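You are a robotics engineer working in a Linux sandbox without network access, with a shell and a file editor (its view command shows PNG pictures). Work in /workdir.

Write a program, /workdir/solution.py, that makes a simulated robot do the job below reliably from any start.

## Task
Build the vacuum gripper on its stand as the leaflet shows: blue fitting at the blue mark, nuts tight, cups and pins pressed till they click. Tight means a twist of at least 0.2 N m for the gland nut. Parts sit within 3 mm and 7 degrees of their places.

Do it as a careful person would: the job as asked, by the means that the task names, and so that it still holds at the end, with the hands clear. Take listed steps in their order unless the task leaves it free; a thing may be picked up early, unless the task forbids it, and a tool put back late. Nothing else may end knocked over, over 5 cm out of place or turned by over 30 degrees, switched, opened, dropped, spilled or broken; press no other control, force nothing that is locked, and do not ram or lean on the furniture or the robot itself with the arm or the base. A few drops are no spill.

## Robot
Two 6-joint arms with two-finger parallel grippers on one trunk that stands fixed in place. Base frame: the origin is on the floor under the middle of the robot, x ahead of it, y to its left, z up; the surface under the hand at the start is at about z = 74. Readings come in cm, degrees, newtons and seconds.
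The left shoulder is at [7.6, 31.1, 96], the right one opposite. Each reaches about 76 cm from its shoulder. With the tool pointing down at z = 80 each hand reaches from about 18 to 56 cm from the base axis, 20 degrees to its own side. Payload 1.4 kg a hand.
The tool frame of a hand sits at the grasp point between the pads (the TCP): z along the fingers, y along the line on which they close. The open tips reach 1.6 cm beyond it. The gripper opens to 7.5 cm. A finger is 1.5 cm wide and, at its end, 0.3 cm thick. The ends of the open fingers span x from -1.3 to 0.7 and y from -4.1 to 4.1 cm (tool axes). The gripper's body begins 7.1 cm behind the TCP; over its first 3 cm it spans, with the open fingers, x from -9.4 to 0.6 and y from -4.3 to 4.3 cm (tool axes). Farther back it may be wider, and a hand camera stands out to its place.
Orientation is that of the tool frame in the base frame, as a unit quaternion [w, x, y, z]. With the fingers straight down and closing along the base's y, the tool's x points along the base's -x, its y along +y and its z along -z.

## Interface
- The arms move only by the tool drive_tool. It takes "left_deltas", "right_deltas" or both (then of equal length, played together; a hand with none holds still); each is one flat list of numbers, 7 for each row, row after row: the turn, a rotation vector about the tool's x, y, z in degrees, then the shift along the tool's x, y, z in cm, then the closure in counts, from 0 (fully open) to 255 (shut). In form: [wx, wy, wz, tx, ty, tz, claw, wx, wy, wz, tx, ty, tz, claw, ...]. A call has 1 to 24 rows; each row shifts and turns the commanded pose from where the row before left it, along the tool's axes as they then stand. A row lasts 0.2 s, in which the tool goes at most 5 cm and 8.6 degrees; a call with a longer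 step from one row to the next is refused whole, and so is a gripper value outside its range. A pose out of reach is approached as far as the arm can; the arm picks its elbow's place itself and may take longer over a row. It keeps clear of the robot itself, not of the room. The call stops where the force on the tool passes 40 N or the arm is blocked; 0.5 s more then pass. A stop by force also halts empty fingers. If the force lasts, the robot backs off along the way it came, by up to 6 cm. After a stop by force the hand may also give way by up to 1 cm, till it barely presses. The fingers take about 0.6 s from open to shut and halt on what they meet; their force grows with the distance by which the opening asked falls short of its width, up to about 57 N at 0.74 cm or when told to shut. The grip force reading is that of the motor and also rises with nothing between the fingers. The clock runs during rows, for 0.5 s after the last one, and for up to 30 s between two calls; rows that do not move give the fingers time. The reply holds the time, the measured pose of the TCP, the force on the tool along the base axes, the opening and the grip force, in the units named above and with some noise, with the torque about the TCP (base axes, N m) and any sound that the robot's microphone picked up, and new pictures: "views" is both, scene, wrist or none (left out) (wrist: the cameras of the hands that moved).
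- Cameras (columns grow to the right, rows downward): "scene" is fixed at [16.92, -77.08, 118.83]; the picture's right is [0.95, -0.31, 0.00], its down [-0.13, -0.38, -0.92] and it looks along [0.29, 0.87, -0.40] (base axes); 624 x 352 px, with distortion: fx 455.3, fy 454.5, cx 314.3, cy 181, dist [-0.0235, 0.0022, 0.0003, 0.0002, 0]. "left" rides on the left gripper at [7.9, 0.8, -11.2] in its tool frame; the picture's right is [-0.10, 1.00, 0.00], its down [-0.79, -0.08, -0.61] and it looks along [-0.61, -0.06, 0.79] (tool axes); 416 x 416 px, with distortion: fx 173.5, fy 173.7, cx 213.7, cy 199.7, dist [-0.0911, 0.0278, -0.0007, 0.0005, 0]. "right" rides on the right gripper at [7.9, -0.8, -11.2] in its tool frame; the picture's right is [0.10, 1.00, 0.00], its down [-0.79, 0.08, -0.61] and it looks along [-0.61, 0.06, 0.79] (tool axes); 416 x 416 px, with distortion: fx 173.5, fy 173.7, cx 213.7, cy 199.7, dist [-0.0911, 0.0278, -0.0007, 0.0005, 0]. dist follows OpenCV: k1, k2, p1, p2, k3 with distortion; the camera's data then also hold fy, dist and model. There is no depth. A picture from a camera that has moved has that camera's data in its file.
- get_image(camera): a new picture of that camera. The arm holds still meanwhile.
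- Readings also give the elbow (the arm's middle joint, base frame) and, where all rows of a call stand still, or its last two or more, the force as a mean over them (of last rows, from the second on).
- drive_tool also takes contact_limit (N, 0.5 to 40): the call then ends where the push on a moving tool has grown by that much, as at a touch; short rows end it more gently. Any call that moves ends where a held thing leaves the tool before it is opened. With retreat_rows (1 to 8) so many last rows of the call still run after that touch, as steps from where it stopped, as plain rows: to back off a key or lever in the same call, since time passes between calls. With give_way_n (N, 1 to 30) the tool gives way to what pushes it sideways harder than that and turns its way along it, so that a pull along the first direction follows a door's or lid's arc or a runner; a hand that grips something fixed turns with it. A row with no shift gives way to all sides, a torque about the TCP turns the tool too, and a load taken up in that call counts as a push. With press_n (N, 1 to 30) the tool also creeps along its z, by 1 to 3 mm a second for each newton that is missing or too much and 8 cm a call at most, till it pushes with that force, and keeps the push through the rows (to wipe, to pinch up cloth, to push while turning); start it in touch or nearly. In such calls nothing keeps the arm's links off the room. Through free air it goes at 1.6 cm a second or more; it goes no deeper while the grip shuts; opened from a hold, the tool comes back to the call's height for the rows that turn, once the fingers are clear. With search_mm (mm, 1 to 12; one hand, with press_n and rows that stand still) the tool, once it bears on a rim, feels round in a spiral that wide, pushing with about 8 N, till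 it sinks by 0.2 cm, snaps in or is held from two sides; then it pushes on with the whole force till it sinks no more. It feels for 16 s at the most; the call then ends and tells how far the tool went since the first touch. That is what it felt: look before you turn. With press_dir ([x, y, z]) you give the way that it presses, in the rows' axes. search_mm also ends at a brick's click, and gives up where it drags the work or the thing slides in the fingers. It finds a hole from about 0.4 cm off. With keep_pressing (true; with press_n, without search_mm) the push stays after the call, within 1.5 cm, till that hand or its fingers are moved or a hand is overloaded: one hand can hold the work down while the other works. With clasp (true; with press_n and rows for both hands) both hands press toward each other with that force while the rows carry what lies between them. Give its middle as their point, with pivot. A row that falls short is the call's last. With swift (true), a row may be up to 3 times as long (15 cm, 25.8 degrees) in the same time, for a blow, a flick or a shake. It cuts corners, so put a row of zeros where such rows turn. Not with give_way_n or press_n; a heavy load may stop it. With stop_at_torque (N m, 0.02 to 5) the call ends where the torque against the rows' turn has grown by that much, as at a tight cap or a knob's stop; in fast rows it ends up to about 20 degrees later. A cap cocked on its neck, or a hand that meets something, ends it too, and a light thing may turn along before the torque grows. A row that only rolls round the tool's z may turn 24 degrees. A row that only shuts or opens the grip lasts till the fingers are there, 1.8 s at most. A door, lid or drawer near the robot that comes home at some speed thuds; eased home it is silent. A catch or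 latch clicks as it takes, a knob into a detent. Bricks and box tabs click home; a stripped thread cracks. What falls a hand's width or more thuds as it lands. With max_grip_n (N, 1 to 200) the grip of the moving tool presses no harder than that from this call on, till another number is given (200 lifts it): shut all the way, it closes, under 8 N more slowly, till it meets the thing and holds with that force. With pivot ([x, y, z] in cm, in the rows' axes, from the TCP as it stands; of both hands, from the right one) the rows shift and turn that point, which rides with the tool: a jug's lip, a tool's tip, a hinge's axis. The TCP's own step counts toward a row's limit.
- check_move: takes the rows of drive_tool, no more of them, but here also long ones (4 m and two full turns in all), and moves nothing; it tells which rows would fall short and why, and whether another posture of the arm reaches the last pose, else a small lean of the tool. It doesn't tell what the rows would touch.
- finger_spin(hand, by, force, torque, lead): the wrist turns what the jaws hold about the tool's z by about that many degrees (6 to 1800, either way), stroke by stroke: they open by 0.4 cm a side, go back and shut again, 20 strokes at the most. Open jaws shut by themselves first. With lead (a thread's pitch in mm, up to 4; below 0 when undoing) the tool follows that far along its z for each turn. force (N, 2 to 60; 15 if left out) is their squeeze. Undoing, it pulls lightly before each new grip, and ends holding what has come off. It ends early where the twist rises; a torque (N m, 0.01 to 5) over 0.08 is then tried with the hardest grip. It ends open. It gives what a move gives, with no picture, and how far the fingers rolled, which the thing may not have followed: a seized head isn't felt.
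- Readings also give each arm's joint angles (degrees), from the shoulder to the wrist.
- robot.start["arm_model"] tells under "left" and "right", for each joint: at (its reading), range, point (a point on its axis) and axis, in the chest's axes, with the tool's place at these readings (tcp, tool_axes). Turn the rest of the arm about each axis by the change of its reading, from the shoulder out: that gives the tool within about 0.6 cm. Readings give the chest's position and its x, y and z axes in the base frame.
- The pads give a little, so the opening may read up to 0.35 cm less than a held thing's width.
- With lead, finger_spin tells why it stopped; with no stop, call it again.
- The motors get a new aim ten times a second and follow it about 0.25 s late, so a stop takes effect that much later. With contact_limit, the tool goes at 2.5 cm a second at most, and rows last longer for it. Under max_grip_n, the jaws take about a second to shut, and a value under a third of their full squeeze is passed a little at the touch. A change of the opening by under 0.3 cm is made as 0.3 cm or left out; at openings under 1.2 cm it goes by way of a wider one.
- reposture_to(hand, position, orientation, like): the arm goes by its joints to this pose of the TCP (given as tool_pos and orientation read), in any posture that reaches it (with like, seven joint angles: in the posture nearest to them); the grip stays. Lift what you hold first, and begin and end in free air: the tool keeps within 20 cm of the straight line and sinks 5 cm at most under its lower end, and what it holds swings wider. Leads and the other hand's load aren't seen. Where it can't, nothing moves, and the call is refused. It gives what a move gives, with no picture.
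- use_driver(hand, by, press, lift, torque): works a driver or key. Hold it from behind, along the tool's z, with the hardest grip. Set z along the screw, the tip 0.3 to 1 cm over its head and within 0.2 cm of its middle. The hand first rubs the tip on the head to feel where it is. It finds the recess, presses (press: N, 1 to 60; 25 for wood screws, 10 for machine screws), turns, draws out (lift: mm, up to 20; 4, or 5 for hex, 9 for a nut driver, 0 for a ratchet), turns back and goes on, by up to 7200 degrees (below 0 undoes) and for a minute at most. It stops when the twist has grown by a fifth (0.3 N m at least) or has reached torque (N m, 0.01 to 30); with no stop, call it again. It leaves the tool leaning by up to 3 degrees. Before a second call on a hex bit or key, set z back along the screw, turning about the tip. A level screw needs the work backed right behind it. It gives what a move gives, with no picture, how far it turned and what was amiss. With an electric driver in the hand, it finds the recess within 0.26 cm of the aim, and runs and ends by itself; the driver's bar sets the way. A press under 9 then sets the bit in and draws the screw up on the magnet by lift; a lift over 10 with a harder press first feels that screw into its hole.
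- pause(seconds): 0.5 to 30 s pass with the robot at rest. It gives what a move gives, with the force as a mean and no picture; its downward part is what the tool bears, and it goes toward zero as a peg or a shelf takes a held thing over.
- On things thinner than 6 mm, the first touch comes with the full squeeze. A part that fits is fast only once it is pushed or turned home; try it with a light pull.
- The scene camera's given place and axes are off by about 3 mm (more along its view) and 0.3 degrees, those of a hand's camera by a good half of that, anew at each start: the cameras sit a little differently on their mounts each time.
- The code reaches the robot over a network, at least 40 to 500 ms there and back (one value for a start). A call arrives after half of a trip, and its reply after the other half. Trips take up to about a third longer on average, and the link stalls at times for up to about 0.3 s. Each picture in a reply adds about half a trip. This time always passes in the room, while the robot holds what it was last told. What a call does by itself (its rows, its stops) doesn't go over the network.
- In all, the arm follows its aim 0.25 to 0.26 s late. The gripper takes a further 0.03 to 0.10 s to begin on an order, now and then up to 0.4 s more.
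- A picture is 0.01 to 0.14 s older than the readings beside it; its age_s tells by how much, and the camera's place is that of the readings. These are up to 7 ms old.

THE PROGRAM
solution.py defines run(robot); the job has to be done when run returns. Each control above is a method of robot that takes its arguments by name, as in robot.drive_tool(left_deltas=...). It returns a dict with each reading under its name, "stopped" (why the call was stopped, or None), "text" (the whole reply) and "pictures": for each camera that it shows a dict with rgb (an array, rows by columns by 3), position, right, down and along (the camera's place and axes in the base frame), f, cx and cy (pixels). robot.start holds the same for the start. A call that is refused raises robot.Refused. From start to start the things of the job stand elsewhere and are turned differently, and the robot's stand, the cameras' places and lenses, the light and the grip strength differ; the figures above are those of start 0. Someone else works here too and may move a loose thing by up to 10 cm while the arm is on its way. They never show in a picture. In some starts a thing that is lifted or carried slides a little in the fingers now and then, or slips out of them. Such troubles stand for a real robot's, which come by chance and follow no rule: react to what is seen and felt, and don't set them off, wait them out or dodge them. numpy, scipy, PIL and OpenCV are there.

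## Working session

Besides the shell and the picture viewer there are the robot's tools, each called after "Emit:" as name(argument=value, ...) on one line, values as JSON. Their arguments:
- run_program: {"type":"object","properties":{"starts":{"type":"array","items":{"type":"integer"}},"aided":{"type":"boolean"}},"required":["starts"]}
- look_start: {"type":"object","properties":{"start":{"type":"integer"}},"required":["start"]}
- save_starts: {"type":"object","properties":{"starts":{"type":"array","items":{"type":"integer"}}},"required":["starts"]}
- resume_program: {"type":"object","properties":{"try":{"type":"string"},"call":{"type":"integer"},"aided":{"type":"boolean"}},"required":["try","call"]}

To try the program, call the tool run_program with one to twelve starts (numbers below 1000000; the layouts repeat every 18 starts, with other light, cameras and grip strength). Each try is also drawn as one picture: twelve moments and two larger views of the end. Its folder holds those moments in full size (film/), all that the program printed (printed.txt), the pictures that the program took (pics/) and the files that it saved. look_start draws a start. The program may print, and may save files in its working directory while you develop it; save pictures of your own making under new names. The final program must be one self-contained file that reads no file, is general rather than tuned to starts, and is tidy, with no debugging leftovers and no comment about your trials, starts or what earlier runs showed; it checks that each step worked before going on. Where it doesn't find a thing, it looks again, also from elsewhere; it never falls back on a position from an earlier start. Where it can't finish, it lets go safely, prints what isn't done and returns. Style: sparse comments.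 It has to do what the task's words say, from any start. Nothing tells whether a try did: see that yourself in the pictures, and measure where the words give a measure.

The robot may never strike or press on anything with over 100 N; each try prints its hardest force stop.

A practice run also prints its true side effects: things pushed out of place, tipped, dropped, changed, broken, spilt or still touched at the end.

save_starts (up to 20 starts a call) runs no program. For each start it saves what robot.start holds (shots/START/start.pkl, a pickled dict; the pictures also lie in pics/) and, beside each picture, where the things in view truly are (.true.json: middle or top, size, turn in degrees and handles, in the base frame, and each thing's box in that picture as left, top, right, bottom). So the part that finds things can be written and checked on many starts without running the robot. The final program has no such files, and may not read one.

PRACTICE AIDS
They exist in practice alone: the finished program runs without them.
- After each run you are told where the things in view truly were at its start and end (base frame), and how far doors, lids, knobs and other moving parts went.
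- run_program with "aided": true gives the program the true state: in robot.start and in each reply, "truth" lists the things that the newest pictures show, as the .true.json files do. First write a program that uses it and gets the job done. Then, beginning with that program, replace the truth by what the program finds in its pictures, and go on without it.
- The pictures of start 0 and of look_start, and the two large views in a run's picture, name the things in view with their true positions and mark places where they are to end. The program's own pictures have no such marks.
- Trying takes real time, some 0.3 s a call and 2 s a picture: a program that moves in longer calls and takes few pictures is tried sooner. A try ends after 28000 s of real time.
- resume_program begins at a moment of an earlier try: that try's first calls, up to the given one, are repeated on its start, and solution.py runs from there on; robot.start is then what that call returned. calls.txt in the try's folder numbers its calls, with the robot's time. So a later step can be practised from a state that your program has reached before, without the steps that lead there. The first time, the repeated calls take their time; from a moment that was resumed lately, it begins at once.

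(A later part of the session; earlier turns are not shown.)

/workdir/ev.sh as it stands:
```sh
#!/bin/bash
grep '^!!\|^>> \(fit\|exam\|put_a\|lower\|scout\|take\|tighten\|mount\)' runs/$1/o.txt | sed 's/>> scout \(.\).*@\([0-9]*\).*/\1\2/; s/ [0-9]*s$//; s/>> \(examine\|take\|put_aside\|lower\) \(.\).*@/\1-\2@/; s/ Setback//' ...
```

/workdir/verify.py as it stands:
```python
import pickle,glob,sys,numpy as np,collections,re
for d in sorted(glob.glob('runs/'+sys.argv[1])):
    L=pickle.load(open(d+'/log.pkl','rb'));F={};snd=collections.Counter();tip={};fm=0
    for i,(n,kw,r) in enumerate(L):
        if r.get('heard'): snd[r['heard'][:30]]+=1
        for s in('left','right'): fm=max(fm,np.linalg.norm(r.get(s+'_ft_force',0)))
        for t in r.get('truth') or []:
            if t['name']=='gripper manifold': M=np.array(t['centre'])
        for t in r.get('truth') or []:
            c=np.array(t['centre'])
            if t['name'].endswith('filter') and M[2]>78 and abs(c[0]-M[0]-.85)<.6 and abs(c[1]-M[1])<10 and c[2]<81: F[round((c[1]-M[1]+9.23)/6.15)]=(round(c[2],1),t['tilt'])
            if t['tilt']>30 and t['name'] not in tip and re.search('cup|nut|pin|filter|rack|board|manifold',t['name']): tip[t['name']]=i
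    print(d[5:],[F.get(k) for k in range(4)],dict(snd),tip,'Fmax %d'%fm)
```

Emit:
run_program(starts=[105,107,109,110,112,114,115,116,118,120,121,122], aided=true)

```text
start 105: the program ran to its end; ended at 1405 s after 645 calls; force stops 0; side effects: none; picture: runs/028_start105/film.png
truly, at the start (base frame, cm): gripper manifold middle [60.6, 12.2, 75.5], turned 93.0 degrees; bronze filter middle [40.4, 46.6, 76.4], turned -98.0 degrees; cup stem middle [49.4, 45.4, 77.3], turned -98.0 degrees; bronze filter middle [39.9, 42.7, 76.4], turned -98.0 degrees; cup stem middle [48.8, 41.4, 77.3], turned -98.0 degrees; bronze filter middle [39.4, 38.7, 76.4], turned -98.0 degrees; cup stem middle [48.3, 37.5, 77.3], turned -98.0 degrees; bronze filter middle [38.8, 34.7, 76.4], turned -98.0 degrees; cup stem middle [47.7, 33.5, 77.3], turned -98.0 degrees; gland nut middle [35.4, -6.8, 75.5], turned -62.0 degrees; suction cup middle [40.5, -4.1, 75.8], turned -62.0 degrees; gland nut middle [37.6, -11.0, 75.5], turned -62.0 degrees; suction cup middle [42.8, -8.3, 75.8], turned -62.0 degrees; gland nut middle [39.9, -15.3, 75.5], turned -62.0 degrees; suction cup middle [45.0, -12.6, 75.8], turned -62.0 degrees; gland nut middle [42.1, -19.5, 75.5], turned -62.0 degrees
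truly, at the end (base frame, cm): gripper manifold middle [51.0, 12.5, 78.1], turned -90.0 degrees; cup stem middle [51.8, 21.7, 81.1], turned -120.0 degrees; cup stem middle [51.8, 15.5, 81.1], turned -126.0 degrees; cup stem middle [51.8, 9.4, 81.1], turned -106.0 degrees; cup stem middle [51.8, 3.3, 81.1], turned -121.0 degrees; gland nut middle [51.8, 21.7, 79.7], turned -57.0 degrees; suction cup middle [51.8, 21.7, 84.0], turned -30.0 degrees; gland nut middle [51.8, 15.5, 79.7], turned -46.0 degrees; suction cup middle [51.8, 15.5, 84.0], turned -40.0 degrees; gland nut middle [51.8, 9.4, 79.7], turned -55.0 degrees; suction cup middle [51.8, 9.4, 84.0], turned -40.0 degrees; gland nut middle [51.9, 3.2, 79.7], turned -58.0 degrees; suction cup middle [51.8, 3.3, 84.0], turned -42.0 degrees; centring pin middle [51.8, 18.6, 79.9], turned -107.0 degrees; centring pin middle [51.8, 6.3, 80.0], turned -108.0 degrees; stem rack middle [44.1, 40.0, 74.9], turned -98.0 degrees
The vacuum gripper is built.

start 107: the program ran to its end; ended at 1594 s after 772 calls; force stops 0; side effects: none; picture: runs/028_start107/film.png
truly, at the start (base frame, cm): gripper manifold middle [26.2, -1.6, 75.5], turned 46.0 degrees; bronze filter middle [38.7, 24.8, 76.4], turned -89.0 degrees; cup stem middle [47.7, 25.0, 77.3], turned -89.0 degrees; bronze filter middle [38.8, 20.8, 76.4], turned -89.0 degrees; cup stem middle [47.8, 21.0, 77.3], turned -89.0 degrees; bronze filter middle [38.9, 16.8, 76.4], turned -89.0 degrees; cup stem middle [47.9, 17.0, 77.3], turned -89.0 degrees; bronze filter middle [39.0, 12.8, 76.4], turned -89.0 degrees; cup stem middle [48.0, 13.0, 77.3], turned -89.0 degrees; gland nut middle [34.6, -26.2, 75.5], turned -108.0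 degrees; suction cup middle [40.1, -28.0, 75.8], turned -108.0 degrees; gland nut middle [33.1, -30.8, 75.5], turned -108.0 degrees; suction cup middle [38.6, -32.6, 75.8], turned -108.0 degrees; gland nut middle [31.6, -35.4, 75.5], turned -108.0 degrees; suction cup middle [37.1, -37.2, 75.8], turned -108.0 degrees; gland nut middle [30.1, -39.9, 75.5], turned -108.0 degrees
truly, at the end (base frame, cm): gripper manifold middle [41.0, -7.5, 78.1], turned -90.0 degrees; cup stem middle [41.9, 1.7, 81.1], turned -101.0 degrees; cup stem middle [41.9, -4.5, 81.1], turned -106.0 degrees; cup stem middle [41.8, -10.6, 81.1], turned -122.0 degrees; cup stem middle [41.8, -16.7, 81.1], turned -124.0 degrees; gland nut middle [41.9, 1.7, 79.7], turned -106.0 degrees; suction cup middle [41.9, 1.7, 84.0], turned -87.0 degrees; gland nut middle [41.8, -4.4, 79.7], turned -107.0 degrees; suction cup middle [41.9, -4.5, 84.0], turned -85.0 degrees; gland nut middle [41.8, -10.6, 79.7], turned -116.0 degrees; suction cup middle [41.8, -10.6, 84.0], turned -92.0 degrees; gland nut middle [41.8, -16.7, 79.7], turned -75.0 degrees; suction cup middle [41.8, -16.7, 84.0], turned -87.0 degrees; centring pin middle [41.8, -1.4, 79.9], turned -79.0 degrees; centring pin middle [41.8, -13.7, 80.0], turned -127.0 degrees; red plug middle [24.0, 44.2, 74.6], turned 177.0 degrees
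The vacuum gripper is built.

start 109: the program ran to its end; ended at 1387 s after 602 calls; force stops 0; side effects: none; picture: runs/028_start109/film.png
truly, at the start (base frame, cm): gripper manifold middle [24.5, 8.9, 75.5], turned 98.0 degrees; bronze filter middle [27.3, 36.1, 76.4], turned -61.0 degrees; cup stem middle [35.2, 40.4, 77.3], turned -61.0 degrees; bronze filter middle [29.2, 32.5, 76.4], turned -61.0 degrees; cup stem middle [37.1, 36.8, 77.3], turned -61.0 degrees; bronze filter middle [31.1, 29.0, 76.4], turned -61.0 degrees; cup stem middle [39.0, 33.3, 77.3], turned -61.0 degrees; bronze filter middle [33.0, 25.5, 76.4], turned -61.0 degrees; cup stem middle [40.9, 29.8, 77.3], turned -61.0 degrees; gland nut middle [22.6, -9.7, 75.5], turned -83.0 degrees; suction cup middle [28.3, -9.1, 75.8], turned -83.0 degrees; gland nut middle [23.1, -14.5, 75.5], turned -83.0 degrees; suction cup middle [28.9, -13.8, 75.8], turned -83.0 degrees; gland nut middle [23.6, -19.3, 75.5], turned -83.0 degrees; suction cup middle [29.4, -18.6, 75.8], turned -83.0 degrees; gland nut middle [24.2, -24.0, 75.5], turned -83.0 degrees
truly, at the end (base frame, cm): gripper manifold middle [41.0, 2.6, 78.1], turned -90.0 degrees; cup stem middle [41.8, 11.8, 81.1], turned -80.0 degrees; cup stem middle [41.8, 5.6, 81.1], turned -93.0 degrees; cup stem middle [41.9, -0.5, 81.1], turned -82.0 degrees; cup stem middle [41.8, -6.7, 81.1], turned -106.0 degrees; gland nut middle [41.8, 11.8, 79.7], turned -58.0 degrees; suction cup middle [41.8, 11.8, 84.0], turned -31.0 degrees; gland nut middle [41.8, 5.6, 79.7], turned -29.0 degrees; suction cup middle [41.8, 5.5, 84.0], turned -41.0 degrees; gland nut middle [41.8, -0.5, 79.7], turned -162.0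 degrees; suction cup middle [41.9, -0.5, 84.0], turned -124.0 degrees; gland nut middle [41.8, -6.7, 79.7], turned -162.0 degrees; suction cup middle [41.8, -6.7, 84.0], turned -116.0 degrees; centring pin middle [41.8, 8.7, 79.9], turned -59.0 degrees; centring pin middle [41.8, -3.6, 79.9], turned -63.0 degrees; stem rack middle [34.1, 32.9, 74.9], turned -62.0 degrees
The vacuum gripper is built.

start 110: the program ran to its end; ended at 1521 s after 621 calls; force stops 0; side effects: none; picture: runs/028_start110/film.png
truly, at the start (base frame, cm): gripper manifold middle [50.8, -15.7, 75.5], turned -91.0 degrees; bronze filter middle [22.8, 30.8, 76.4], turned -98.0 degrees; cup stem middle [31.7, 29.5, 77.3], turned -98.0 degrees; bronze filter middle [22.3, 26.8, 76.4], turned -98.0 degrees; cup stem middle [31.2, 25.5, 77.3], turned -98.0 degrees; bronze filter middle [21.7, 22.8, 76.4], turned -98.0 degrees; cup stem middle [30.6, 21.6, 77.3], turned -98.0 degrees; bronze filter middle [21.1, 18.9, 76.4], turned -98.0 degrees; cup stem middle [30.1, 17.6, 77.3], turned -98.0 degrees; gland nut middle [30.0, -11.5, 75.5], turned -93.0 degrees; suction cup middle [35.8, -11.8, 75.8], turned -93.0 degrees; gland nut middle [29.7, -16.2, 75.5], turned -93.0 degrees; suction cup middle [35.5, -16.6, 75.8], turned -93.0 degrees; gland nut middle [29.4, -21.0, 75.5], turned -93.0 degrees; suction cup middle [35.2, -21.4, 75.8], turned -93.0 degrees; gland nut middle [29.2, -25.8, 75.5], turned -93.0 degrees
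truly, at the end (base frame, cm): gripper manifold middle [41.0, 7.5, 78.1], turned -90.0 degrees; cup stem middle [41.9, 16.7, 81.1], turned -108.0 degrees; cup stem middle [41.8, 10.6, 81.1], turned -97.0 degrees; cup stem middle [41.8, 4.4, 81.1], turned -89.0 degrees; cup stem middle [41.8, -1.7, 81.1], turned -89.0 degrees; gland nut middle [41.8, 16.8, 79.7], turned -79.0 degrees; suction cup middle [41.9, 16.7, 84.0], turned -61.0 degrees; gland nut middle [41.8, 10.6, 79.7], turned -91.0 degrees; suction cup middle [41.8, 10.6, 84.0], turned -63.0 degrees; gland nut middle [41.8, 4.5, 79.7], turned -129.0 degrees; suction cup middle [41.8, 4.5, 84.0], turned -74.0 degrees; gland nut middle [41.8, -1.7, 79.7], turned -130.0 degrees; suction cup middle [41.8, -1.7, 84.0], turned -84.0 degrees; centring pin middle [41.8, 13.7, 80.0], turned -30.0 degrees; centring pin middle [41.8, 1.4, 79.9], turned -28.0 degrees; stem rack middle [26.6, 24.2, 74.9], turned -98.0 degrees
The vacuum gripper is built.

start 112: the program ran to its end; ended at 1467 s after 612 calls; force stops 0; side effects: none; picture: runs/028_start112/film.png
truly, at the start (base frame, cm): gripper manifold middle [23.7, 8.6, 75.5], turned 85.0 degrees; bronze filter middle [22.4, 36.5, 76.4], turned -91.0 degrees; cup stem middle [31.4, 36.4, 77.3], turned -91.0 degrees; bronze filter middle [22.4, 32.5, 76.4], turned -91.0 degrees; cup stem middle [31.4, 32.4, 77.3], turned -91.0 degrees; bronze filter middle [22.3, 28.5, 76.4], turned -91.0 degrees; cup stem middle [31.3, 28.4, 77.3], turned -91.0 degrees; bronze filter middle [22.3, 24.5, 76.4], turned -91.0 degrees; cup stem middle [31.3, 24.4, 77.3], turned -91.0 degrees; gland nut middle [40.1, -13.6, 75.5], turned -97.0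 degrees; suction cup middle [45.8, -14.3, 75.8], turned -97.0 degrees; gland nut middle [39.5, -18.3, 75.5], turned -97.0 degrees; suction cup middle [45.2, -19.1, 75.8], turned -97.0 degrees; gland nut middle [38.9, -23.1, 75.5], turned -97.0 degrees; suction cup middle [44.6, -23.8, 75.8], turned -97.0 degrees; gland nut middle [38.3, -27.9, 75.5], turned -97.0 degrees
truly, at the end (base frame, cm): gripper manifold middle [41.0, 7.5, 78.1], turned -90.0 degrees; cup stem middle [41.8, 16.8, 81.1], turned -108.0 degrees; cup stem middle [41.8, 10.6, 81.1], turned -111.0 degrees; cup stem middle [41.8, 4.5, 81.1], turned -110.0 degrees; cup stem middle [41.8, -1.7, 81.1], turned -124.0 degrees; gland nut middle [41.8, 16.8, 79.7], turned -84.0 degrees; suction cup middle [41.8, 16.8, 84.1], turned -67.0 degrees; gland nut middle [41.8, 10.6, 79.7], turned -85.0 degrees; suction cup middle [41.8, 10.6, 84.0], turned -69.0 degrees; gland nut middle [41.8, 4.5, 79.7], turned -93.0 degrees; suction cup middle [41.8, 4.5, 84.0], turned -68.0 degrees; gland nut middle [41.8, -1.7, 79.7], turned -95.0 degrees; suction cup middle [41.8, -1.7, 84.0], turned -78.0 degrees; centring pin middle [41.8, 13.7, 79.9], turned -151.0 degrees; centring pin middle [41.8, 1.4, 79.9], turned -22.0 degrees; stem rack middle [26.9, 30.4, 74.9], turned -91.0 degrees
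The vacuum gripper is built.

start 114: the program ran to its end; ended at 1703 s after 704 calls; force stops 0; side effects: none; picture: runs/028_start114/film.png
truly, at the start (base frame, cm): gripper manifold middle [31.0, -8.0, 75.5], turned 93.0 degrees; bronze filter middle [41.2, 34.5, 76.4], turned -128.0 degrees; cup stem middle [48.3, 29.0, 77.3], turned -128.0 degrees; bronze filter middle [38.7, 31.4, 76.4], turned -128.0 degrees; cup stem middle [45.8, 25.8, 77.3], turned -128.0 degrees; bronze filter middle [36.3, 28.2, 76.4], turned -128.0 degrees; cup stem middle [43.3, 22.7, 77.3], turned -128.0 degrees; bronze filter middle [33.8, 25.1, 76.4], turned -128.0 degrees; cup stem middle [40.9, 19.5, 77.3], turned -128.0 degrees; gland nut middle [49.6, -21.9, 75.5], turned -97.0 degrees; suction cup middle [55.3, -22.6, 75.8], turned -97.0 degrees; gland nut middle [48.9, -26.6, 75.5], turned -97.0 degrees; suction cup middle [54.7, -27.4, 75.8], turned -97.0 degrees; gland nut middle [48.3, -31.4, 75.5], turned -97.0 degrees; suction cup middle [54.1, -32.2, 75.8], turned -97.0 degrees; gland nut middle [47.7, -36.2, 75.5], turned -97.0 degrees
truly, at the end (base frame, cm): gripper manifold middle [51.0, -2.5, 78.1], turned -90.0 degrees; cup stem middle [51.8, 6.8, 81.1], turned -146.0 degrees; cup stem middle [51.8, 0.6, 81.1], turned -148.0 degrees; cup stem middle [51.8, -5.6, 81.1], turned -148.0 degrees; cup stem middle [51.9, -11.7, 81.1], turned -169.0 degrees; gland nut middle [51.8, 6.8, 79.7], turned -98.0 degrees; suction cup middle [51.8, 6.8, 84.0], turned -68.0 degrees; gland nut middle [51.8, 0.6, 79.7], turned -98.0 degrees; suction cup middle [51.8, 0.6, 84.0], turned -66.0 degrees; gland nut middle [51.8, -5.5, 79.7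], turned -114.0 degrees; suction cup middle [51.8, -5.5, 84.0], turned -76.0 degrees; gland nut middle [51.8, -11.7, 79.7], turned -103.0 degrees; suction cup middle [51.9, -11.7, 84.0], turned -76.0 degrees; centring pin middle [51.9, 3.7, 79.9], turned -128.0 degrees; centring pin middle [51.9, -8.6, 79.9], turned -137.0 degrees; white plug middle [30.3, 50.4, 74.6], turned 177.0 degrees
The vacuum gripper is built.

start 115: the program ran to its end; ended at 1689 s after 653 calls; force stops 0; side effects: none; picture: runs/028_start115/film.png
truly, at the start (base frame, cm): gripper manifold middle [27.9, -3.1, 75.5], turned 93.0 degrees; bronze filter middle [20.8, 33.8, 76.4], turned -64.0 degrees; cup stem middle [28.9, 37.7, 77.3], turned -64.0 degrees; bronze filter middle [22.6, 30.2, 76.4], turned -64.0 degrees; cup stem middle [30.7, 34.1, 77.3], turned -64.0 degrees; bronze filter middle [24.3, 26.6, 76.4], turned -64.0 degrees; cup stem middle [32.4, 30.5, 77.3], turned -64.0 degrees; bronze filter middle [26.1, 23.0, 76.4], turned -64.0 degrees; cup stem middle [34.2, 26.9, 77.3], turned -64.0 degrees; gland nut middle [40.4, -16.8, 75.5], turned -90.0 degrees; suction cup middle [46.2, -16.7, 75.8], turned -90.0 degrees; gland nut middle [40.5, -21.6, 75.5], turned -90.0 degrees; suction cup middle [46.3, -21.5, 75.8], turned -90.0 degrees; gland nut middle [40.5, -26.4, 75.5], turned -90.0 degrees; suction cup middle [46.3, -26.3, 75.8], turned -90.0 degrees; gland nut middle [40.6, -31.2, 75.5], turned -90.0 degrees
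truly, at the end (base frame, cm): gripper manifold middle [41.0, 2.6, 78.1], turned -90.0 degrees; cup stem middle [41.8, 11.8, 81.1], turned -125.0 degrees; cup stem middle [41.8, 5.6, 81.1], turned -124.0 degrees; cup stem middle [41.8, -0.5, 81.1], turned -78.0 degrees; cup stem middle [41.8, -6.7, 81.1], turned -79.0 degrees; gland nut middle [41.8, 11.8, 79.7], turned -74.0 degrees; suction cup middle [41.8, 11.8, 84.0], turned -58.0 degrees; gland nut middle [41.8, 5.6, 79.7], turned -85.0 degrees; suction cup middle [41.8, 5.6, 84.0], turned -70.0 degrees; gland nut middle [41.9, -0.5, 79.7], turned -87.0 degrees; suction cup middle [41.8, -0.5, 84.0], turned -71.0 degrees; gland nut middle [41.9, -6.7, 79.7], turned -86.0 degrees; suction cup middle [41.8, -6.7, 84.0], turned -70.0 degrees; centring pin middle [41.8, 8.7, 79.9], turned -132.0 degrees; centring pin middle [41.8, -3.6, 79.9], turned -6.0 degrees; stem rack middle [27.6, 30.4, 74.9], turned -64.0 degrees
The vacuum gripper is built.

start 116: the program ran to its end; ended at 1601 s after 720 calls; force stops 0; side effects: none; picture: runs/028_start116/film.png
truly, at the start (base frame, cm): gripper manifold middle [31.7, 1.2, 75.5], turned 100.0 degrees; bronze filter middle [33.7, 29.7, 76.4], turned -93.0 degrees; cup stem middle [42.7, 29.3, 77.3], turned -93.0 degrees; bronze filter middle [33.5, 25.7, 76.4], turned -93.0 degrees; cup stem middle [42.5, 25.3, 77.3], turned -93.0 degrees; bronze filter middle [33.4, 21.7, 76.4], turned -93.0 degrees; cup stem middle [42.4, 21.3, 77.3], turned -93.0 degrees; bronze filter middle [33.2, 17.7, 76.4], turned -93.0 degrees; cup stem middle [42.2, 17.3, 77.3], turned -93.0 degrees; gland nut middle [53.0, -23.6, 75.5], turned -90.0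 degrees; suction cup middle [58.8, -23.6, 75.8], turned -90.0 degrees; gland nut middle [53.1, -28.4, 75.5], turned -90.0 degrees; suction cup middle [58.9, -28.4, 75.8], turned -90.0 degrees; gland nut middle [53.1, -33.2, 75.5], turned -90.0 degrees; suction cup middle [58.9, -33.2, 75.8], turned -90.0 degrees; gland nut middle [53.1, -38.0, 75.5], turned -90.0 degrees
truly, at the end (base frame, cm): gripper manifold middle [51.0, -2.5, 78.1], turned -90.0 degrees; cup stem middle [51.9, 6.7, 81.1], turned -110.0 degrees; cup stem middle [51.9, 0.7, 81.1], turned -125.0 degrees; cup stem middle [51.9, -5.5, 81.1], turned -110.0 degrees; cup stem middle [51.8, -11.7, 81.1], turned -125.0 degrees; gland nut middle [51.8, 6.8, 79.7], turned -75.0 degrees; suction cup middle [51.9, 6.7, 84.0], turned -58.0 degrees; gland nut middle [51.8, 0.6, 79.7], turned -74.0 degrees; suction cup middle [51.9, 0.6, 84.0], turned -68.0 degrees; gland nut middle [51.8, -5.5, 79.7], turned -84.0 degrees; suction cup middle [51.9, -5.5, 84.0], turned -68.0 degrees; gland nut middle [51.9, -11.7, 79.7], turned 113.0 degrees; suction cup middle [51.8, -11.7, 84.0], turned -68.0 degrees; centring pin middle [51.9, 3.7, 79.9], turned -81.0 degrees; centring pin middle [51.9, -8.6, 80.0], turned -142.0 degrees; stem rack middle [38.0, 23.4, 74.9], turned -93.0 degrees
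The vacuum gripper is built.

start 118: the program ran to its end; ended at 1503 s after 698 calls; force stops 0; side effects: none; picture: runs/028_start118/film.png
truly, at the start (base frame, cm): gripper manifold middle [59.4, 11.3, 75.5], turned -87.0 degrees; bronze filter middle [30.5, 25.1, 76.4], turned -54.0 degrees; cup stem middle [37.8, 30.4, 77.3], turned -54.0 degrees; bronze filter middle [32.9, 21.9, 76.4], turned -54.0 degrees; cup stem middle [40.2, 27.2, 77.3], turned -54.0 degrees; bronze filter middle [35.2, 18.7, 76.4], turned -54.0 degrees; cup stem middle [42.5, 24.0, 77.3], turned -54.0 degrees; bronze filter middle [37.6, 15.4, 76.4], turned -54.0 degrees; cup stem middle [44.9, 20.7, 77.3], turned -54.0 degrees; gland nut middle [34.1, -13.2, 75.5], turned -68.0 degrees; suction cup middle [39.5, -11.0, 75.8], turned -68.0 degrees; gland nut middle [35.9, -17.6, 75.5], turned -68.0 degrees; suction cup middle [41.3, -15.5, 75.8], turned -68.0 degrees; gland nut middle [37.7, -22.1, 75.5], turned -68.0 degrees; suction cup middle [43.1, -20.0, 75.8], turned -68.0 degrees; gland nut middle [39.4, -26.6, 75.5], turned -68.0 degrees
truly, at the end (base frame, cm): gripper manifold middle [51.0, 2.5, 78.1], turned -90.0 degrees; cup stem middle [51.8, 11.7, 81.1], turned -63.0 degrees; cup stem middle [51.8, 5.6, 81.1], turned -75.0 degrees; cup stem middle [51.8, -0.6, 81.1], turned -82.0 degrees; cup stem middle [51.8, -6.7, 81.1], turned -79.0 degrees; gland nut middle [51.8, 11.7, 79.7], turned -53.0 degrees; suction cup middle [51.8, 11.8, 84.0], turned -49.0 degrees; gland nut middle [51.8, 5.6, 79.7], turned -64.0 degrees; suction cup middle [51.8, 5.6, 84.0], turned -36.0 degrees; gland nut middle [51.8, -0.6, 79.7], turned -66.0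 degrees; suction cup middle [51.8, -0.6, 84.0], turned -58.0 degrees; gland nut middle [51.8, -6.7, 79.7], turned -87.0 degrees; suction cup middle [51.8, -6.7, 84.0], turned -47.0 degrees; centring pin middle [51.9, 8.7, 79.9], turned -55.0 degrees; centring pin middle [51.8, -3.6, 79.9], turned -54.0 degrees; stem rack middle [37.7, 22.9, 74.9], turned -54.0 degrees
The vacuum gripper is built.

start 120: the program ran to its end; ended at 1597 s after 643 calls; force stops 0; side effects: none; picture: runs/028_start120/film.png
truly, at the start (base frame, cm): gripper manifold middle [37.0, -5.0, 75.6], turned 69.0 degrees; bronze filter middle [43.9, 31.8, 76.4], turned -93.0 degrees; cup stem middle [52.9, 31.3, 77.3], turned -93.0 degrees; bronze filter middle [43.6, 27.9, 76.4], turned -93.0 degrees; cup stem middle [52.6, 27.3, 77.3], turned -93.0 degrees; bronze filter middle [43.4, 23.9, 76.4], turned -93.0 degrees; cup stem middle [52.4, 23.3, 77.3], turned -93.0 degrees; bronze filter middle [43.2, 19.9, 76.4], turned -93.0 degrees; cup stem middle [52.2, 19.4, 77.3], turned -93.0 degrees; gland nut middle [39.1, -21.1, 75.5], turned -112.0 degrees; suction cup middle [44.5, -23.3, 75.8], turned -112.0 degrees; gland nut middle [37.3, -25.6, 75.5], turned -112.0 degrees; suction cup middle [42.7, -27.7, 75.8], turned -112.0 degrees; gland nut middle [35.5, -30.0, 75.5], turned -112.0 degrees; suction cup middle [40.9, -32.2, 75.8], turned -112.0 degrees; gland nut middle [33.7, -34.5, 75.5], turned -112.0 degrees
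truly, at the end (base frame, cm): gripper manifold middle [46.0, -2.5, 78.1], turned -90.0 degrees; cup stem middle [46.8, 6.7, 81.1], turned -111.0 degrees; cup stem middle [46.9, 0.6, 81.1], turned -108.0 degrees; cup stem middle [46.9, -5.6, 81.1], turned -123.0 degrees; cup stem middle [46.8, -11.7, 81.1], turned -125.0 degrees; gland nut middle [46.8, 6.8, 79.7], turned -108.0 degrees; suction cup middle [46.8, 6.7, 84.0], turned -92.0 degrees; gland nut middle [46.8, 0.6, 79.7], turned -106.0 degrees; suction cup middle [46.9, 0.6, 84.0], turned -89.0 degrees; gland nut middle [46.8, -5.5, 79.7], turned -108.0 degrees; suction cup middle [46.9, -5.5, 84.0], turned -88.0 degrees; gland nut middle [46.8, -11.7, 79.7], turned -110.0 degrees; suction cup middle [46.8, -11.7, 84.0], turned -93.0 degrees; centring pin middle [46.9, 3.7, 79.9], turned -93.0 degrees; centring pin middle [46.8, -8.6, 79.9], turned -106.0 degrees; red plug middle [29.0, 49.2, 74.6], turned 177.0 degrees
The vacuum gripper is built.

start 121: the program ran to its end; ended at 1727 s after 706 calls; force stops 0; side effects: none; picture: runs/028_start121/film.png
truly, at the start (base frame, cm): gripper manifold middle [29.5, -1.2, 75.5], turned 90.0 degrees; bronze filter middle [21.2, 33.6, 76.4], turned -85.0 degrees; cup stem middle [30.2, 34.3, 77.3], turned -85.0 degrees; bronze filter middle [21.6, 29.6, 76.4], turned -85.0 degrees; cup stem middle [30.6, 30.3, 77.3], turned -85.0 degrees; bronze filter middle [21.9, 25.6, 76.4], turned -85.0 degrees; cup stem middle [30.9, 26.4, 77.3], turned -85.0 degrees; bronze filter middle [22.3, 21.6, 76.4], turned -85.0 degrees; cup stem middle [31.2, 22.4, 77.3], turned -85.0 degrees; gland nut middle [37.3, -18.1, 75.5], turned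 -69.0 degrees; suction cup middle [42.7, -16.0, 75.8], turned -69.0 degrees; gland nut middle [39.0, -22.6, 75.5], turned -69.0 degrees; suction cup middle [44.4, -20.5, 75.8], turned -69.0 degrees; gland nut middle [40.7, -27.0, 75.5], turned -69.0 degrees; suction cup middle [46.1, -25.0, 75.8], turned -69.0 degrees; gland nut middle [42.4, -31.5, 75.5], turned -69.0 degrees
truly, at the end (base frame, cm): gripper manifold middle [41.0, 2.5, 78.1], turned -90.0 degrees; cup stem middle [41.8, 11.7, 81.1], turned -133.0 degrees; cup stem middle [41.8, 5.5, 81.1], turned -144.0 degrees; cup stem middle [41.8, -0.6, 81.1], turned -67.0 degrees; cup stem middle [41.9, -6.7, 81.1], turned -80.0 degrees; gland nut middle [41.8, 11.7, 79.7], turned -54.0 degrees; suction cup middle [41.8, 11.7, 84.0], turned -38.0 degrees; gland nut middle [41.8, 5.6, 79.7], turned -66.0 degrees; suction cup middle [41.8, 5.5, 84.0], turned -49.0 degrees; gland nut middle [41.8, -0.6, 79.7], turned -66.0 degrees; suction cup middle [41.8, -0.5, 84.0], turned -50.0 degrees; gland nut middle [41.9, -6.7, 79.7], turned -66.0 degrees; suction cup middle [41.9, -6.8, 84.1], turned -47.0 degrees; centring pin middle [41.8, 8.7, 79.9], turned -155.0 degrees; centring pin middle [41.9, -3.6, 79.9], turned -13.0 degrees; red plug middle [24.0, 54.2, 74.6], turned 177.0 degrees
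The vacuum gripper is built.

start 122: the program ran to its end; ended at 926 s after 266 calls; force stops 0; side effects: none; picture: runs/028_start122/film.png
truly, at the start (base frame, cm): gripper manifold middle [41.5, 14.5, 75.5], turned 129.0 degrees; cup stem middle [55.8, 44.7, 77.3], turned -54.0 degrees; cup stem middle [58.2, 41.5, 77.3], turned -54.0 degrees; cup stem middle [60.5, 38.3, 77.3], turned -54.0 degrees; cup stem middle [62.9, 35.0, 77.3], turned -54.0 degrees; gland nut middle [41.5, -11.2, 75.5], turned -101.0 degrees; suction cup middle [47.2, -12.3, 75.8], turned -101.0 degrees; gland nut middle [40.5, -15.9, 75.5], turned -101.0 degrees; suction cup middle [46.2, -17.0, 75.8], turned -101.0 degrees; gland nut middle [39.6, -20.6, 75.5], turned -101.0 degrees; suction cup middle [45.3, -21.7, 75.8], turned -101.0 degrees; gland nut middle [38.6, -25.3, 75.5], turned -101.0 degrees; suction cup middle [44.3, -26.4, 75.8], turned -101.0 degrees; centring pin middle [54.6, 38.8, 77.1], turned -54.0 degrees; centring pin middle [56.9, 35.6, 77.1], turned -54.0 degrees; cup board middle [42.8, -18.8, 74.7], turned -101.0 degrees
truly, at the end (base frame, cm): gripper manifold middle [42.2, 13.6, 75.5], turned 129.0 degrees; bronze filter middle [55.7, 29.7, 76.4], turned -54.0 degrees; cup stem middle [62.9, 35.0, 77.3], turned -54.0 degrees; gland nut middle [41.5, -11.2, 75.5], turned -101.0 degrees; suction cup middle [47.2, -12.3, 75.8], turned -101.0 degrees; gland nut middle [40.5, -15.9, 75.5], turned -101.0 degrees; suction cup middle [46.2, -17.0, 75.8], turned -101.0 degrees; gland nut middle [39.6, -20.6, 75.5], turned -101.0 degrees; suction cup middle [45.3, -21.7, 75.8], turned -101.0 degrees; gland nut middle [38.6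, -25.3, 75.5], turned -101.0 degrees; suction cup middle [44.3, -26.4, 75.8], turned -101.0 degrees; centring pin middle [54.6, 38.8, 77.1], turned -54.0 degrees; red plug middle [39.0, 59.2, 74.6], turned 177.0 degrees; green plug middle [42.7, 61.6, 74.6], turned 177.0 degrees; black plug middle [46.4, 61.6, 74.6], turned 177.0 degrees; cup board middle [42.8, -18.8, 74.7], turned -101.0 degrees
The manifold is not on the stand: a manifold is gone.
Not done: filter at -9 cm, filter at -3 cm, filter at +3 cm, filter at +9 cm, stem at -9 cm, stem at -3 cm, stem at +3 cm, stem at +9 cm, nut at -9 cm, twist at -9 cm, nut at -3 cm, twist at -3 cm, nut at +3 cm, twist at +3 cm, nut at +9 cm, twist at +9 cm, cup at -9 cm, cup at -3 cm, cup at +3 cm, cup at +9 cm, pin at -6 cm, pin at +6 cm.
```

```bash
cd /workdir; mkdir -p old/src_028; cp src/* old/src_028/ 2>/dev/null; OMP_NUM_THREADS=1 python verify.py '028*'; head -70 runs/028_start122/o.txt | cut -c1-220
```

```text
028_start105 [(np.float64(77.8), 0), (np.float64(77.8), 0), (np.float64(77.8), 0), (np.float64(77.8), 0)] {'snap': 6} {} Fmax 15
028_start107 [(np.float64(77.8), 0), (np.float64(77.8), 0), (np.float64(77.8), 0), (np.float64(77.8), 0)] {'snap': 6} {} Fmax 18
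028_start109 [(np.float64(77.8), 0), (np.float64(77.8), 0), (np.float64(77.8), 0), (np.float64(77.8), 0)] {'snap': 6} {} Fmax 13
028_start110 [(np.float64(77.8), 0), (np.float64(77.8), 0), (np.float64(77.8), 0), (np.float64(77.8), 0)] {'snap': 6} {} Fmax 15
028_start112 [(np.float64(77.8), 0), (np.float64(77.8), 0), (np.float64(77.8), 0), (np.float64(77.8), 0)] {'snap': 6} {} Fmax 15
028_start114 [(np.float64(77.8), 0), (np.float64(77.8), 0), (np.float64(77.8), 0), (np.float64(77.8), 0)] {'snap': 6} {} Fmax 16
028_start115 [(np.float64(77.8), 0), (np.float64(77.8), 0), (np.float64(77.8), 0), (np.float64(77.8), 0)] {'snap': 6} {} Fmax 16
028_start116 [(np.float64(77.8), 0), (np.float64(77.8), 0), (np.float64(77.8), 0), (np.float64(77.8), 0)] {'snap': 6} {} Fmax 16
028_start118 [(np.float64(77.8), 0), (np.float64(77.8), 0), (np.float64(77.8), 0), (np.float64(77.8), 0)] {'snap': 6} {} Fmax 16
028_start120 [(np.float64(77.8), 0), (np.float64(77.8), 0), (np.float64(77.8), 0), (np.float64(77.8), 0)] {'snap': 6} {} Fmax 14
028_start121 [(np.float64(77.8), 0), (np.float64(77.8), 0), (np.float64(77.8), 0), (np.float64(77.8), 0)] {'snap': 6} {} Fmax 14
028_start122 [None, None, None, None] {} {} Fmax 18
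>> survey @0 0s
>> scout left . @0 0s
1 r 15r [26.11 -42.09 98.01] F[2 -1 2] T-0.04 w7.50/0  
2 l 11r [33.00 27.97 100.01] F[5 -0 3] T-0.04 w7.50/0  
    look [.00 .00 .00] !stand !rack !manifold !board
>> scout left . @2 14s
3 l 10r [33.05 8.18 99.94] F[-5 4 -3] T-0.09 w7.50/0  
    look [.00 .00 .00] !stand !rack !manifold !board
>> scout left . @3 27s
4 l 7r [42.71 11.62 99.97] F[-6 3 -3] T-0.06 w7.50/0  
    look [.00 .00 .00] !stand !rack !manifold !board
>> scout right . @4 36s
5 l 16r [26.31 42.12 97.83] F[3 1 2] T0.10 w7.50/0  
6 r 8r [33.16 -27.72 99.97] F[-4 -0 -3] T0.06 w7.50/0  
    look [.00 .00 .00] !stand !rack !manifold !board
>> scout right . @6 109s
7 r 9r [32.47 -8.41 100.18] F[-5 -3 -3] T0.07 w7.50/0  
    look [-.76 .77 .05] s93/46 b98/44
>> scout right . @7 133s
8 r 7r [43.15 -11.79 99.86] F[-6 -3 -4] T0.04 w7.50/0  
    look [.12 -.25 .11] s93/55 b98/61 m83/54
>> mount @8 147s
>> take left manifold . @8 148s
9 r 15r [26.52 -42.10 97.64] F[2 -1 1] T-0.05 w7.50/0  
10 l 1r [26.33 42.11 97.84] F[1 -1 -1] T0.06 w5.00/0  
11 l 17r [43.15 14.18 80.09] F[-0 -1 3] T0.14 w5.00/0  
    look [1.23 -.28 .54] s4/65 m0/255
!! take Setback a manifold is gone @11
>> let_go @11 164s
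12 l 4r [44.24 13.94 83.64] F[1 -0 -4] T0.04 w5.00/0  
>> mount @12 167s
>> scout left . @12 167s
13 l 10r [32.79 8.04 100.15] F[1 -1 -2] T-0.07 w7.50/0  
    look [.41 -.15 .09] s0/48 r0/18 b0/17
>> scout left . @13 174s
14 l 7r [43.15 11.89 100.02] F[-6 3 -3] T-0.07 w7.50/0  
    look [.01 -.08 .06] s1/64 r0/38 b0/26
>> scout left . @14 188s
15 l 7r [48.22 13.86 100.07] F[-1 -0 2] T-0.06 w7.50/0  
    look [.00 -.00 -.00] s6/77 r2/37
>> scout left . @15 198s
16 l 11r [21.87 12.36 99.94] F[4 -2 1] T-0.06 w7.50/0  
    look [.03 -.14 -.03] s0/34
>> scout left . @16 206s
17 l 9r [33.35 27.65 99.91] F[3 -0 2] T0.05 w7.50/0  
    look [.01 .16 -.06] s0/38 r0/23
>> scout left . @17 217s
18 l 7r [42.77 31.91 100.30] F[-5 -0 -2] T-0.07 w7.50/0  
    look [.00 .00 .00] s0/51 r0/34
>> scout left . @18 227s
19 l 10r [22.11 30.17 99.95] F[2 1 1] T-0.04 w7.50/0  
    look [.15 -.03 .22] b0/15
>> scout right . @19 235s
20 l 8r [26.24 42.02 97.97] F[-3 -2 -2] T0.08 w7.50/0  
21 r 15r [33.01 -8.05 100.19] F[-4 -3 -3] T0.06 w7.50/0  
    look [-.02 .03 .01] s92/46 b99/47
>> take left manifold . @21 257s
22 r 15r [26.63 -42.15 97.92] F[4 -2 2] T-0.04 w7.50/0  
23 l 1r [26.30 42.09 98.00] F[2 0 2] T0.04 w5.00/0  
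24 l 16r [40.85 16.12 79.87] F[-1 0 3] T0.07 w5.00/0  
    look [.00 .09 -.10] s4/53 m1/230
!! take Setback a manifold is gone @24
>> let_go @24 280s
25 l 4r [41.18 16.06 83.71] F[0 -0 -3] T0.08 w5.00/0  
>> mount @25 283s
>> scout left . @25 283s
26 l 10r [32.73 8.16 100.14] F[1 -1 -2] T-0.08 w7.50/0  
    look [-.07 -.19 -.02] s1/47 r0/18 b0/18
>> scout left . @26 295s
27 l 7r [42.94 12.01 100.01] F[-6 4 -3] T-0.07 w7.50/0  
```

```bash
cd /workdir; for r in runs/028_*; do echo == $r; ./ev.sh ${r#runs/} '!!' 420 | head -8; done; cat show.py
```

```text
== runs/028_start105
mount @8 take-l@8 !! mount a manifold slipped out of the fingers @17 
== runs/028_start107
fit filter 9.23 @100 take-r@100 !! fit a filter does not go in @215 put_aside-r@216 lower-r@217 
fit filter 9.23 @227 r227 examine-f@228 r228 r229 !! found filter [28.3 -14.1 74.6] [-.00 -.00 1.00] @230 ~[-.5 -.5 .0]y-68 t0 take-r@230 
== runs/028_start109
== runs/028_start110
fit filter 9.23 @74 take-l@74 put_aside-l@80 lower-l@81 !! fit a filter needs another grasp @90 
fit filter 9.23 @91 l91 examine-f@92 l92 l93 !! found filter [29.9 7.9 74.6] [-.00 .00 1.00] @94 ~[.3 -1.0 .0]y-150 t0 take-r@94 
== runs/028_start112
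== runs/028_start114
fit filter 3.08 @69 take-l@69 put_aside-l@75 lower-l@76 !! fit a filter needs another grasp @85 
fit filter 3.08 @86 l86 examine-f@87 l87 l88 !! found filter [36.2 9.9 74.6] [-.00 -.00 1.00] @89 ~[.1 .4 -.0]y-138 t0 take-l@89 put_aside-l@96 lower-l@97 !! fit a filter needs another grasp @106 
fit filter 3.08 @107 r107 examine-f@109 r109 r110 !! found filter [35.9 -.0 74.6] [-.00 -.00 1.00] @111 ~[.2 .4 -.0]y-140 t0 take-r@111 
== runs/028_start115
mount @8 take-r@8 !! mount the manifold is not yet on the stand @25 
fit filter -9.23 @44 take-l@44 put_aside-l@52 lower-l@53 !! fit a filter needs another grasp @62 
fit filter -9.23 @63 l63 examine-f@64 l64 l65 !! found filter [28.3 11.9 74.6] [-.00 -.00 1.00] @66 ~[.0 -.0 .0]y-73 t0 take-l@66 
== runs/028_start116
fit filter 3.08 @63 take-l@63 put_aside-l@69 lower-l@70 !! fit a filter needs another grasp @79 
fit filter 3.08 @80 l80 examine-f@81 l81 l82 !! found filter [36.2 7.7 74.6] [-.00 -.00 1.00] @83 ~[.0 .7 -.0]y-102 t0 take-r@83 
== runs/028_start118
== runs/028_start120
fit filter 3.08 @72 take-l@72 !! take a filter is gone @73 
fit filter 3.08 @74 l74 examine-f@75 l75 l77 !! found filter [48.7 20.6 76.4] [.00 .00 1.00] @79 ~[-.1 .1 .0]y-132 t0 take-l@79 
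== runs/028_start121
fit filter -9.23 @28 take-l@28 put_aside-l@35 lower-l@36 !! fit a filter needs another grasp @45 
fit filter -9.23 @46 l46 examine-f@47 l47 l48 !! found filter [27.9 11.9 74.6] [-.00 .00 1.00] @49 ~[-.2 .4 .0]y-76 t0 take-l@49 put_aside-l@56 lower-l@57 !! fit a filter needs another grasp @66 
fit filter -9.23 @67 l67 examine-f@68 l68 l69 !! found filter [27.8 1.7 74.6] [.00 .00 1.00] @70 ~[-.3 .5 .0]y-76 t0 take-l@70 put_aside-l@77 lower-l@78 !! fit a filter needs another grasp @87 
fit filter -9.23 @88 l88 examine-f@90 l90 l91 !! found filter [40.2 25.9 74.6] [-.00 -.00 1.00] @92 ~[-.3 .4 .0]y15 t0 take-l@92 put_aside-l@99 lower-l@100 !! fit a filter needs another grasp @109 
fit filter -9.23 @110 r110 examine-f@112 r112 r113 !! found filter [28.0 -8.1 74.6] [-.00 -.00 1.00] @114 ~[-.4 .6 .0]y-26 t0 take-l@114 
fit filter 9.23 @161 take-r@161 !! take a filter is gone @164 
fit filter 9.23 @165 r165 examine-f@166 l166 l168 !! found filter [32.3 .5 74.6] [-.00 .00 1.00] @169 ~[-.3 .5 .0]y-26 t0 take-r@169 
== runs/028_start122
mount @8 take-l@8 !! take a manifold is gone @11 
mount @12 l12 l13 l14 l15 l16 l17 l18 r19 take-l@21 !! take a manifold is gone @24 
mount @25 l25 l26 l27 l28 l29 l30 l31 r32 take-l@34 !! mount a manifold does not go in @153 put_aside-l@154 lower-l@156 
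mount @160 l160 l161 l162 l163 l164 r165 take-l@167 !! take a manifold is gone @170 
mount @171 l171 l172 l173 l174 l175 l176 l177 r178 l180 r182 r184 r185 r186 r187 take-l@188 !! take a manifold is gone @191 
mount @192 l192 l193 l194 l195 l196 l197 l198 r199 take-l@201 !! take a manifold is gone @204 
mount @205 l205 l206 l207 l208 l209 l210 l211 r212 take-l@214 !! take a manifold is gone @217 
mount @218 l218 l219 l220 l221 l222 l223 l224 r225 take-l@227 !! take a manifold is gone @230 
"""show.py run focus half scale n...   focus: tip | kind:index | full ; n<0 → no dots"""
import sys;sys.path.insert(0,'src')
from g_plan import *
from dv2 import *
import geo,pickle
from mont import mont
d=sys.argv[1];L=pickle.load(open(f'runs/{d}/log.pkl','rb'));SN=pickle.load(open(f'runs/{d}/snaps.pkl','rb'))[0]
w=Bench(geo.start(0))
def view(n):
    s=min(SN[::-1],key=lambda s:abs(s[0]-abs(n)));_,i,side,poses,widths=s
    for f,(p,R) in zip(w.frames,poses): f.p,f.R=p,R
    for t,x in zip(w.tools.values(),widths): t.solids=hand_solids(x);t.width=x
    p=L[i][2]['pictures'][side];p['rgb']=cv2.imdecode(p['png'],1);v=View(p,w.cameras[side]);v.n=s[0];return v
if __name__=='__main__':
  ims=[];half=int(sys.argv[3]);S=float(sys.argv[4])
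  for n in map(int,sys.argv[5:]):
    v=view(n)
    if sys.argv[2]=='full': im=draw(w,v,S,dots=n>0)[:int(270*S)][::-1,::-1].copy()
    else: im=crop(w,v,v.camera.parent.at([0,0,1.6]) - UP*float(sys.argv[2][3:] or 0) if sys.argv[2][:3]=='tip' else w.manifold.at([float(sys.argv[2]),0,4]),(half,half),S,dots=n>0)
    cv2.putText(im,str(v.n),(4,16),0,.55,(0,255,255),2);ims.append(im)
  mont(ims,min(len(ims),max(1,1650//ims[0].shape[1])),'v/a.png')
```

```bash
cd /workdir; export OMP_NUM_THREADS=1; python show.py 028_start122 full 0 1.3 2 3 4 7 8 11
```

```text
(no output)
```

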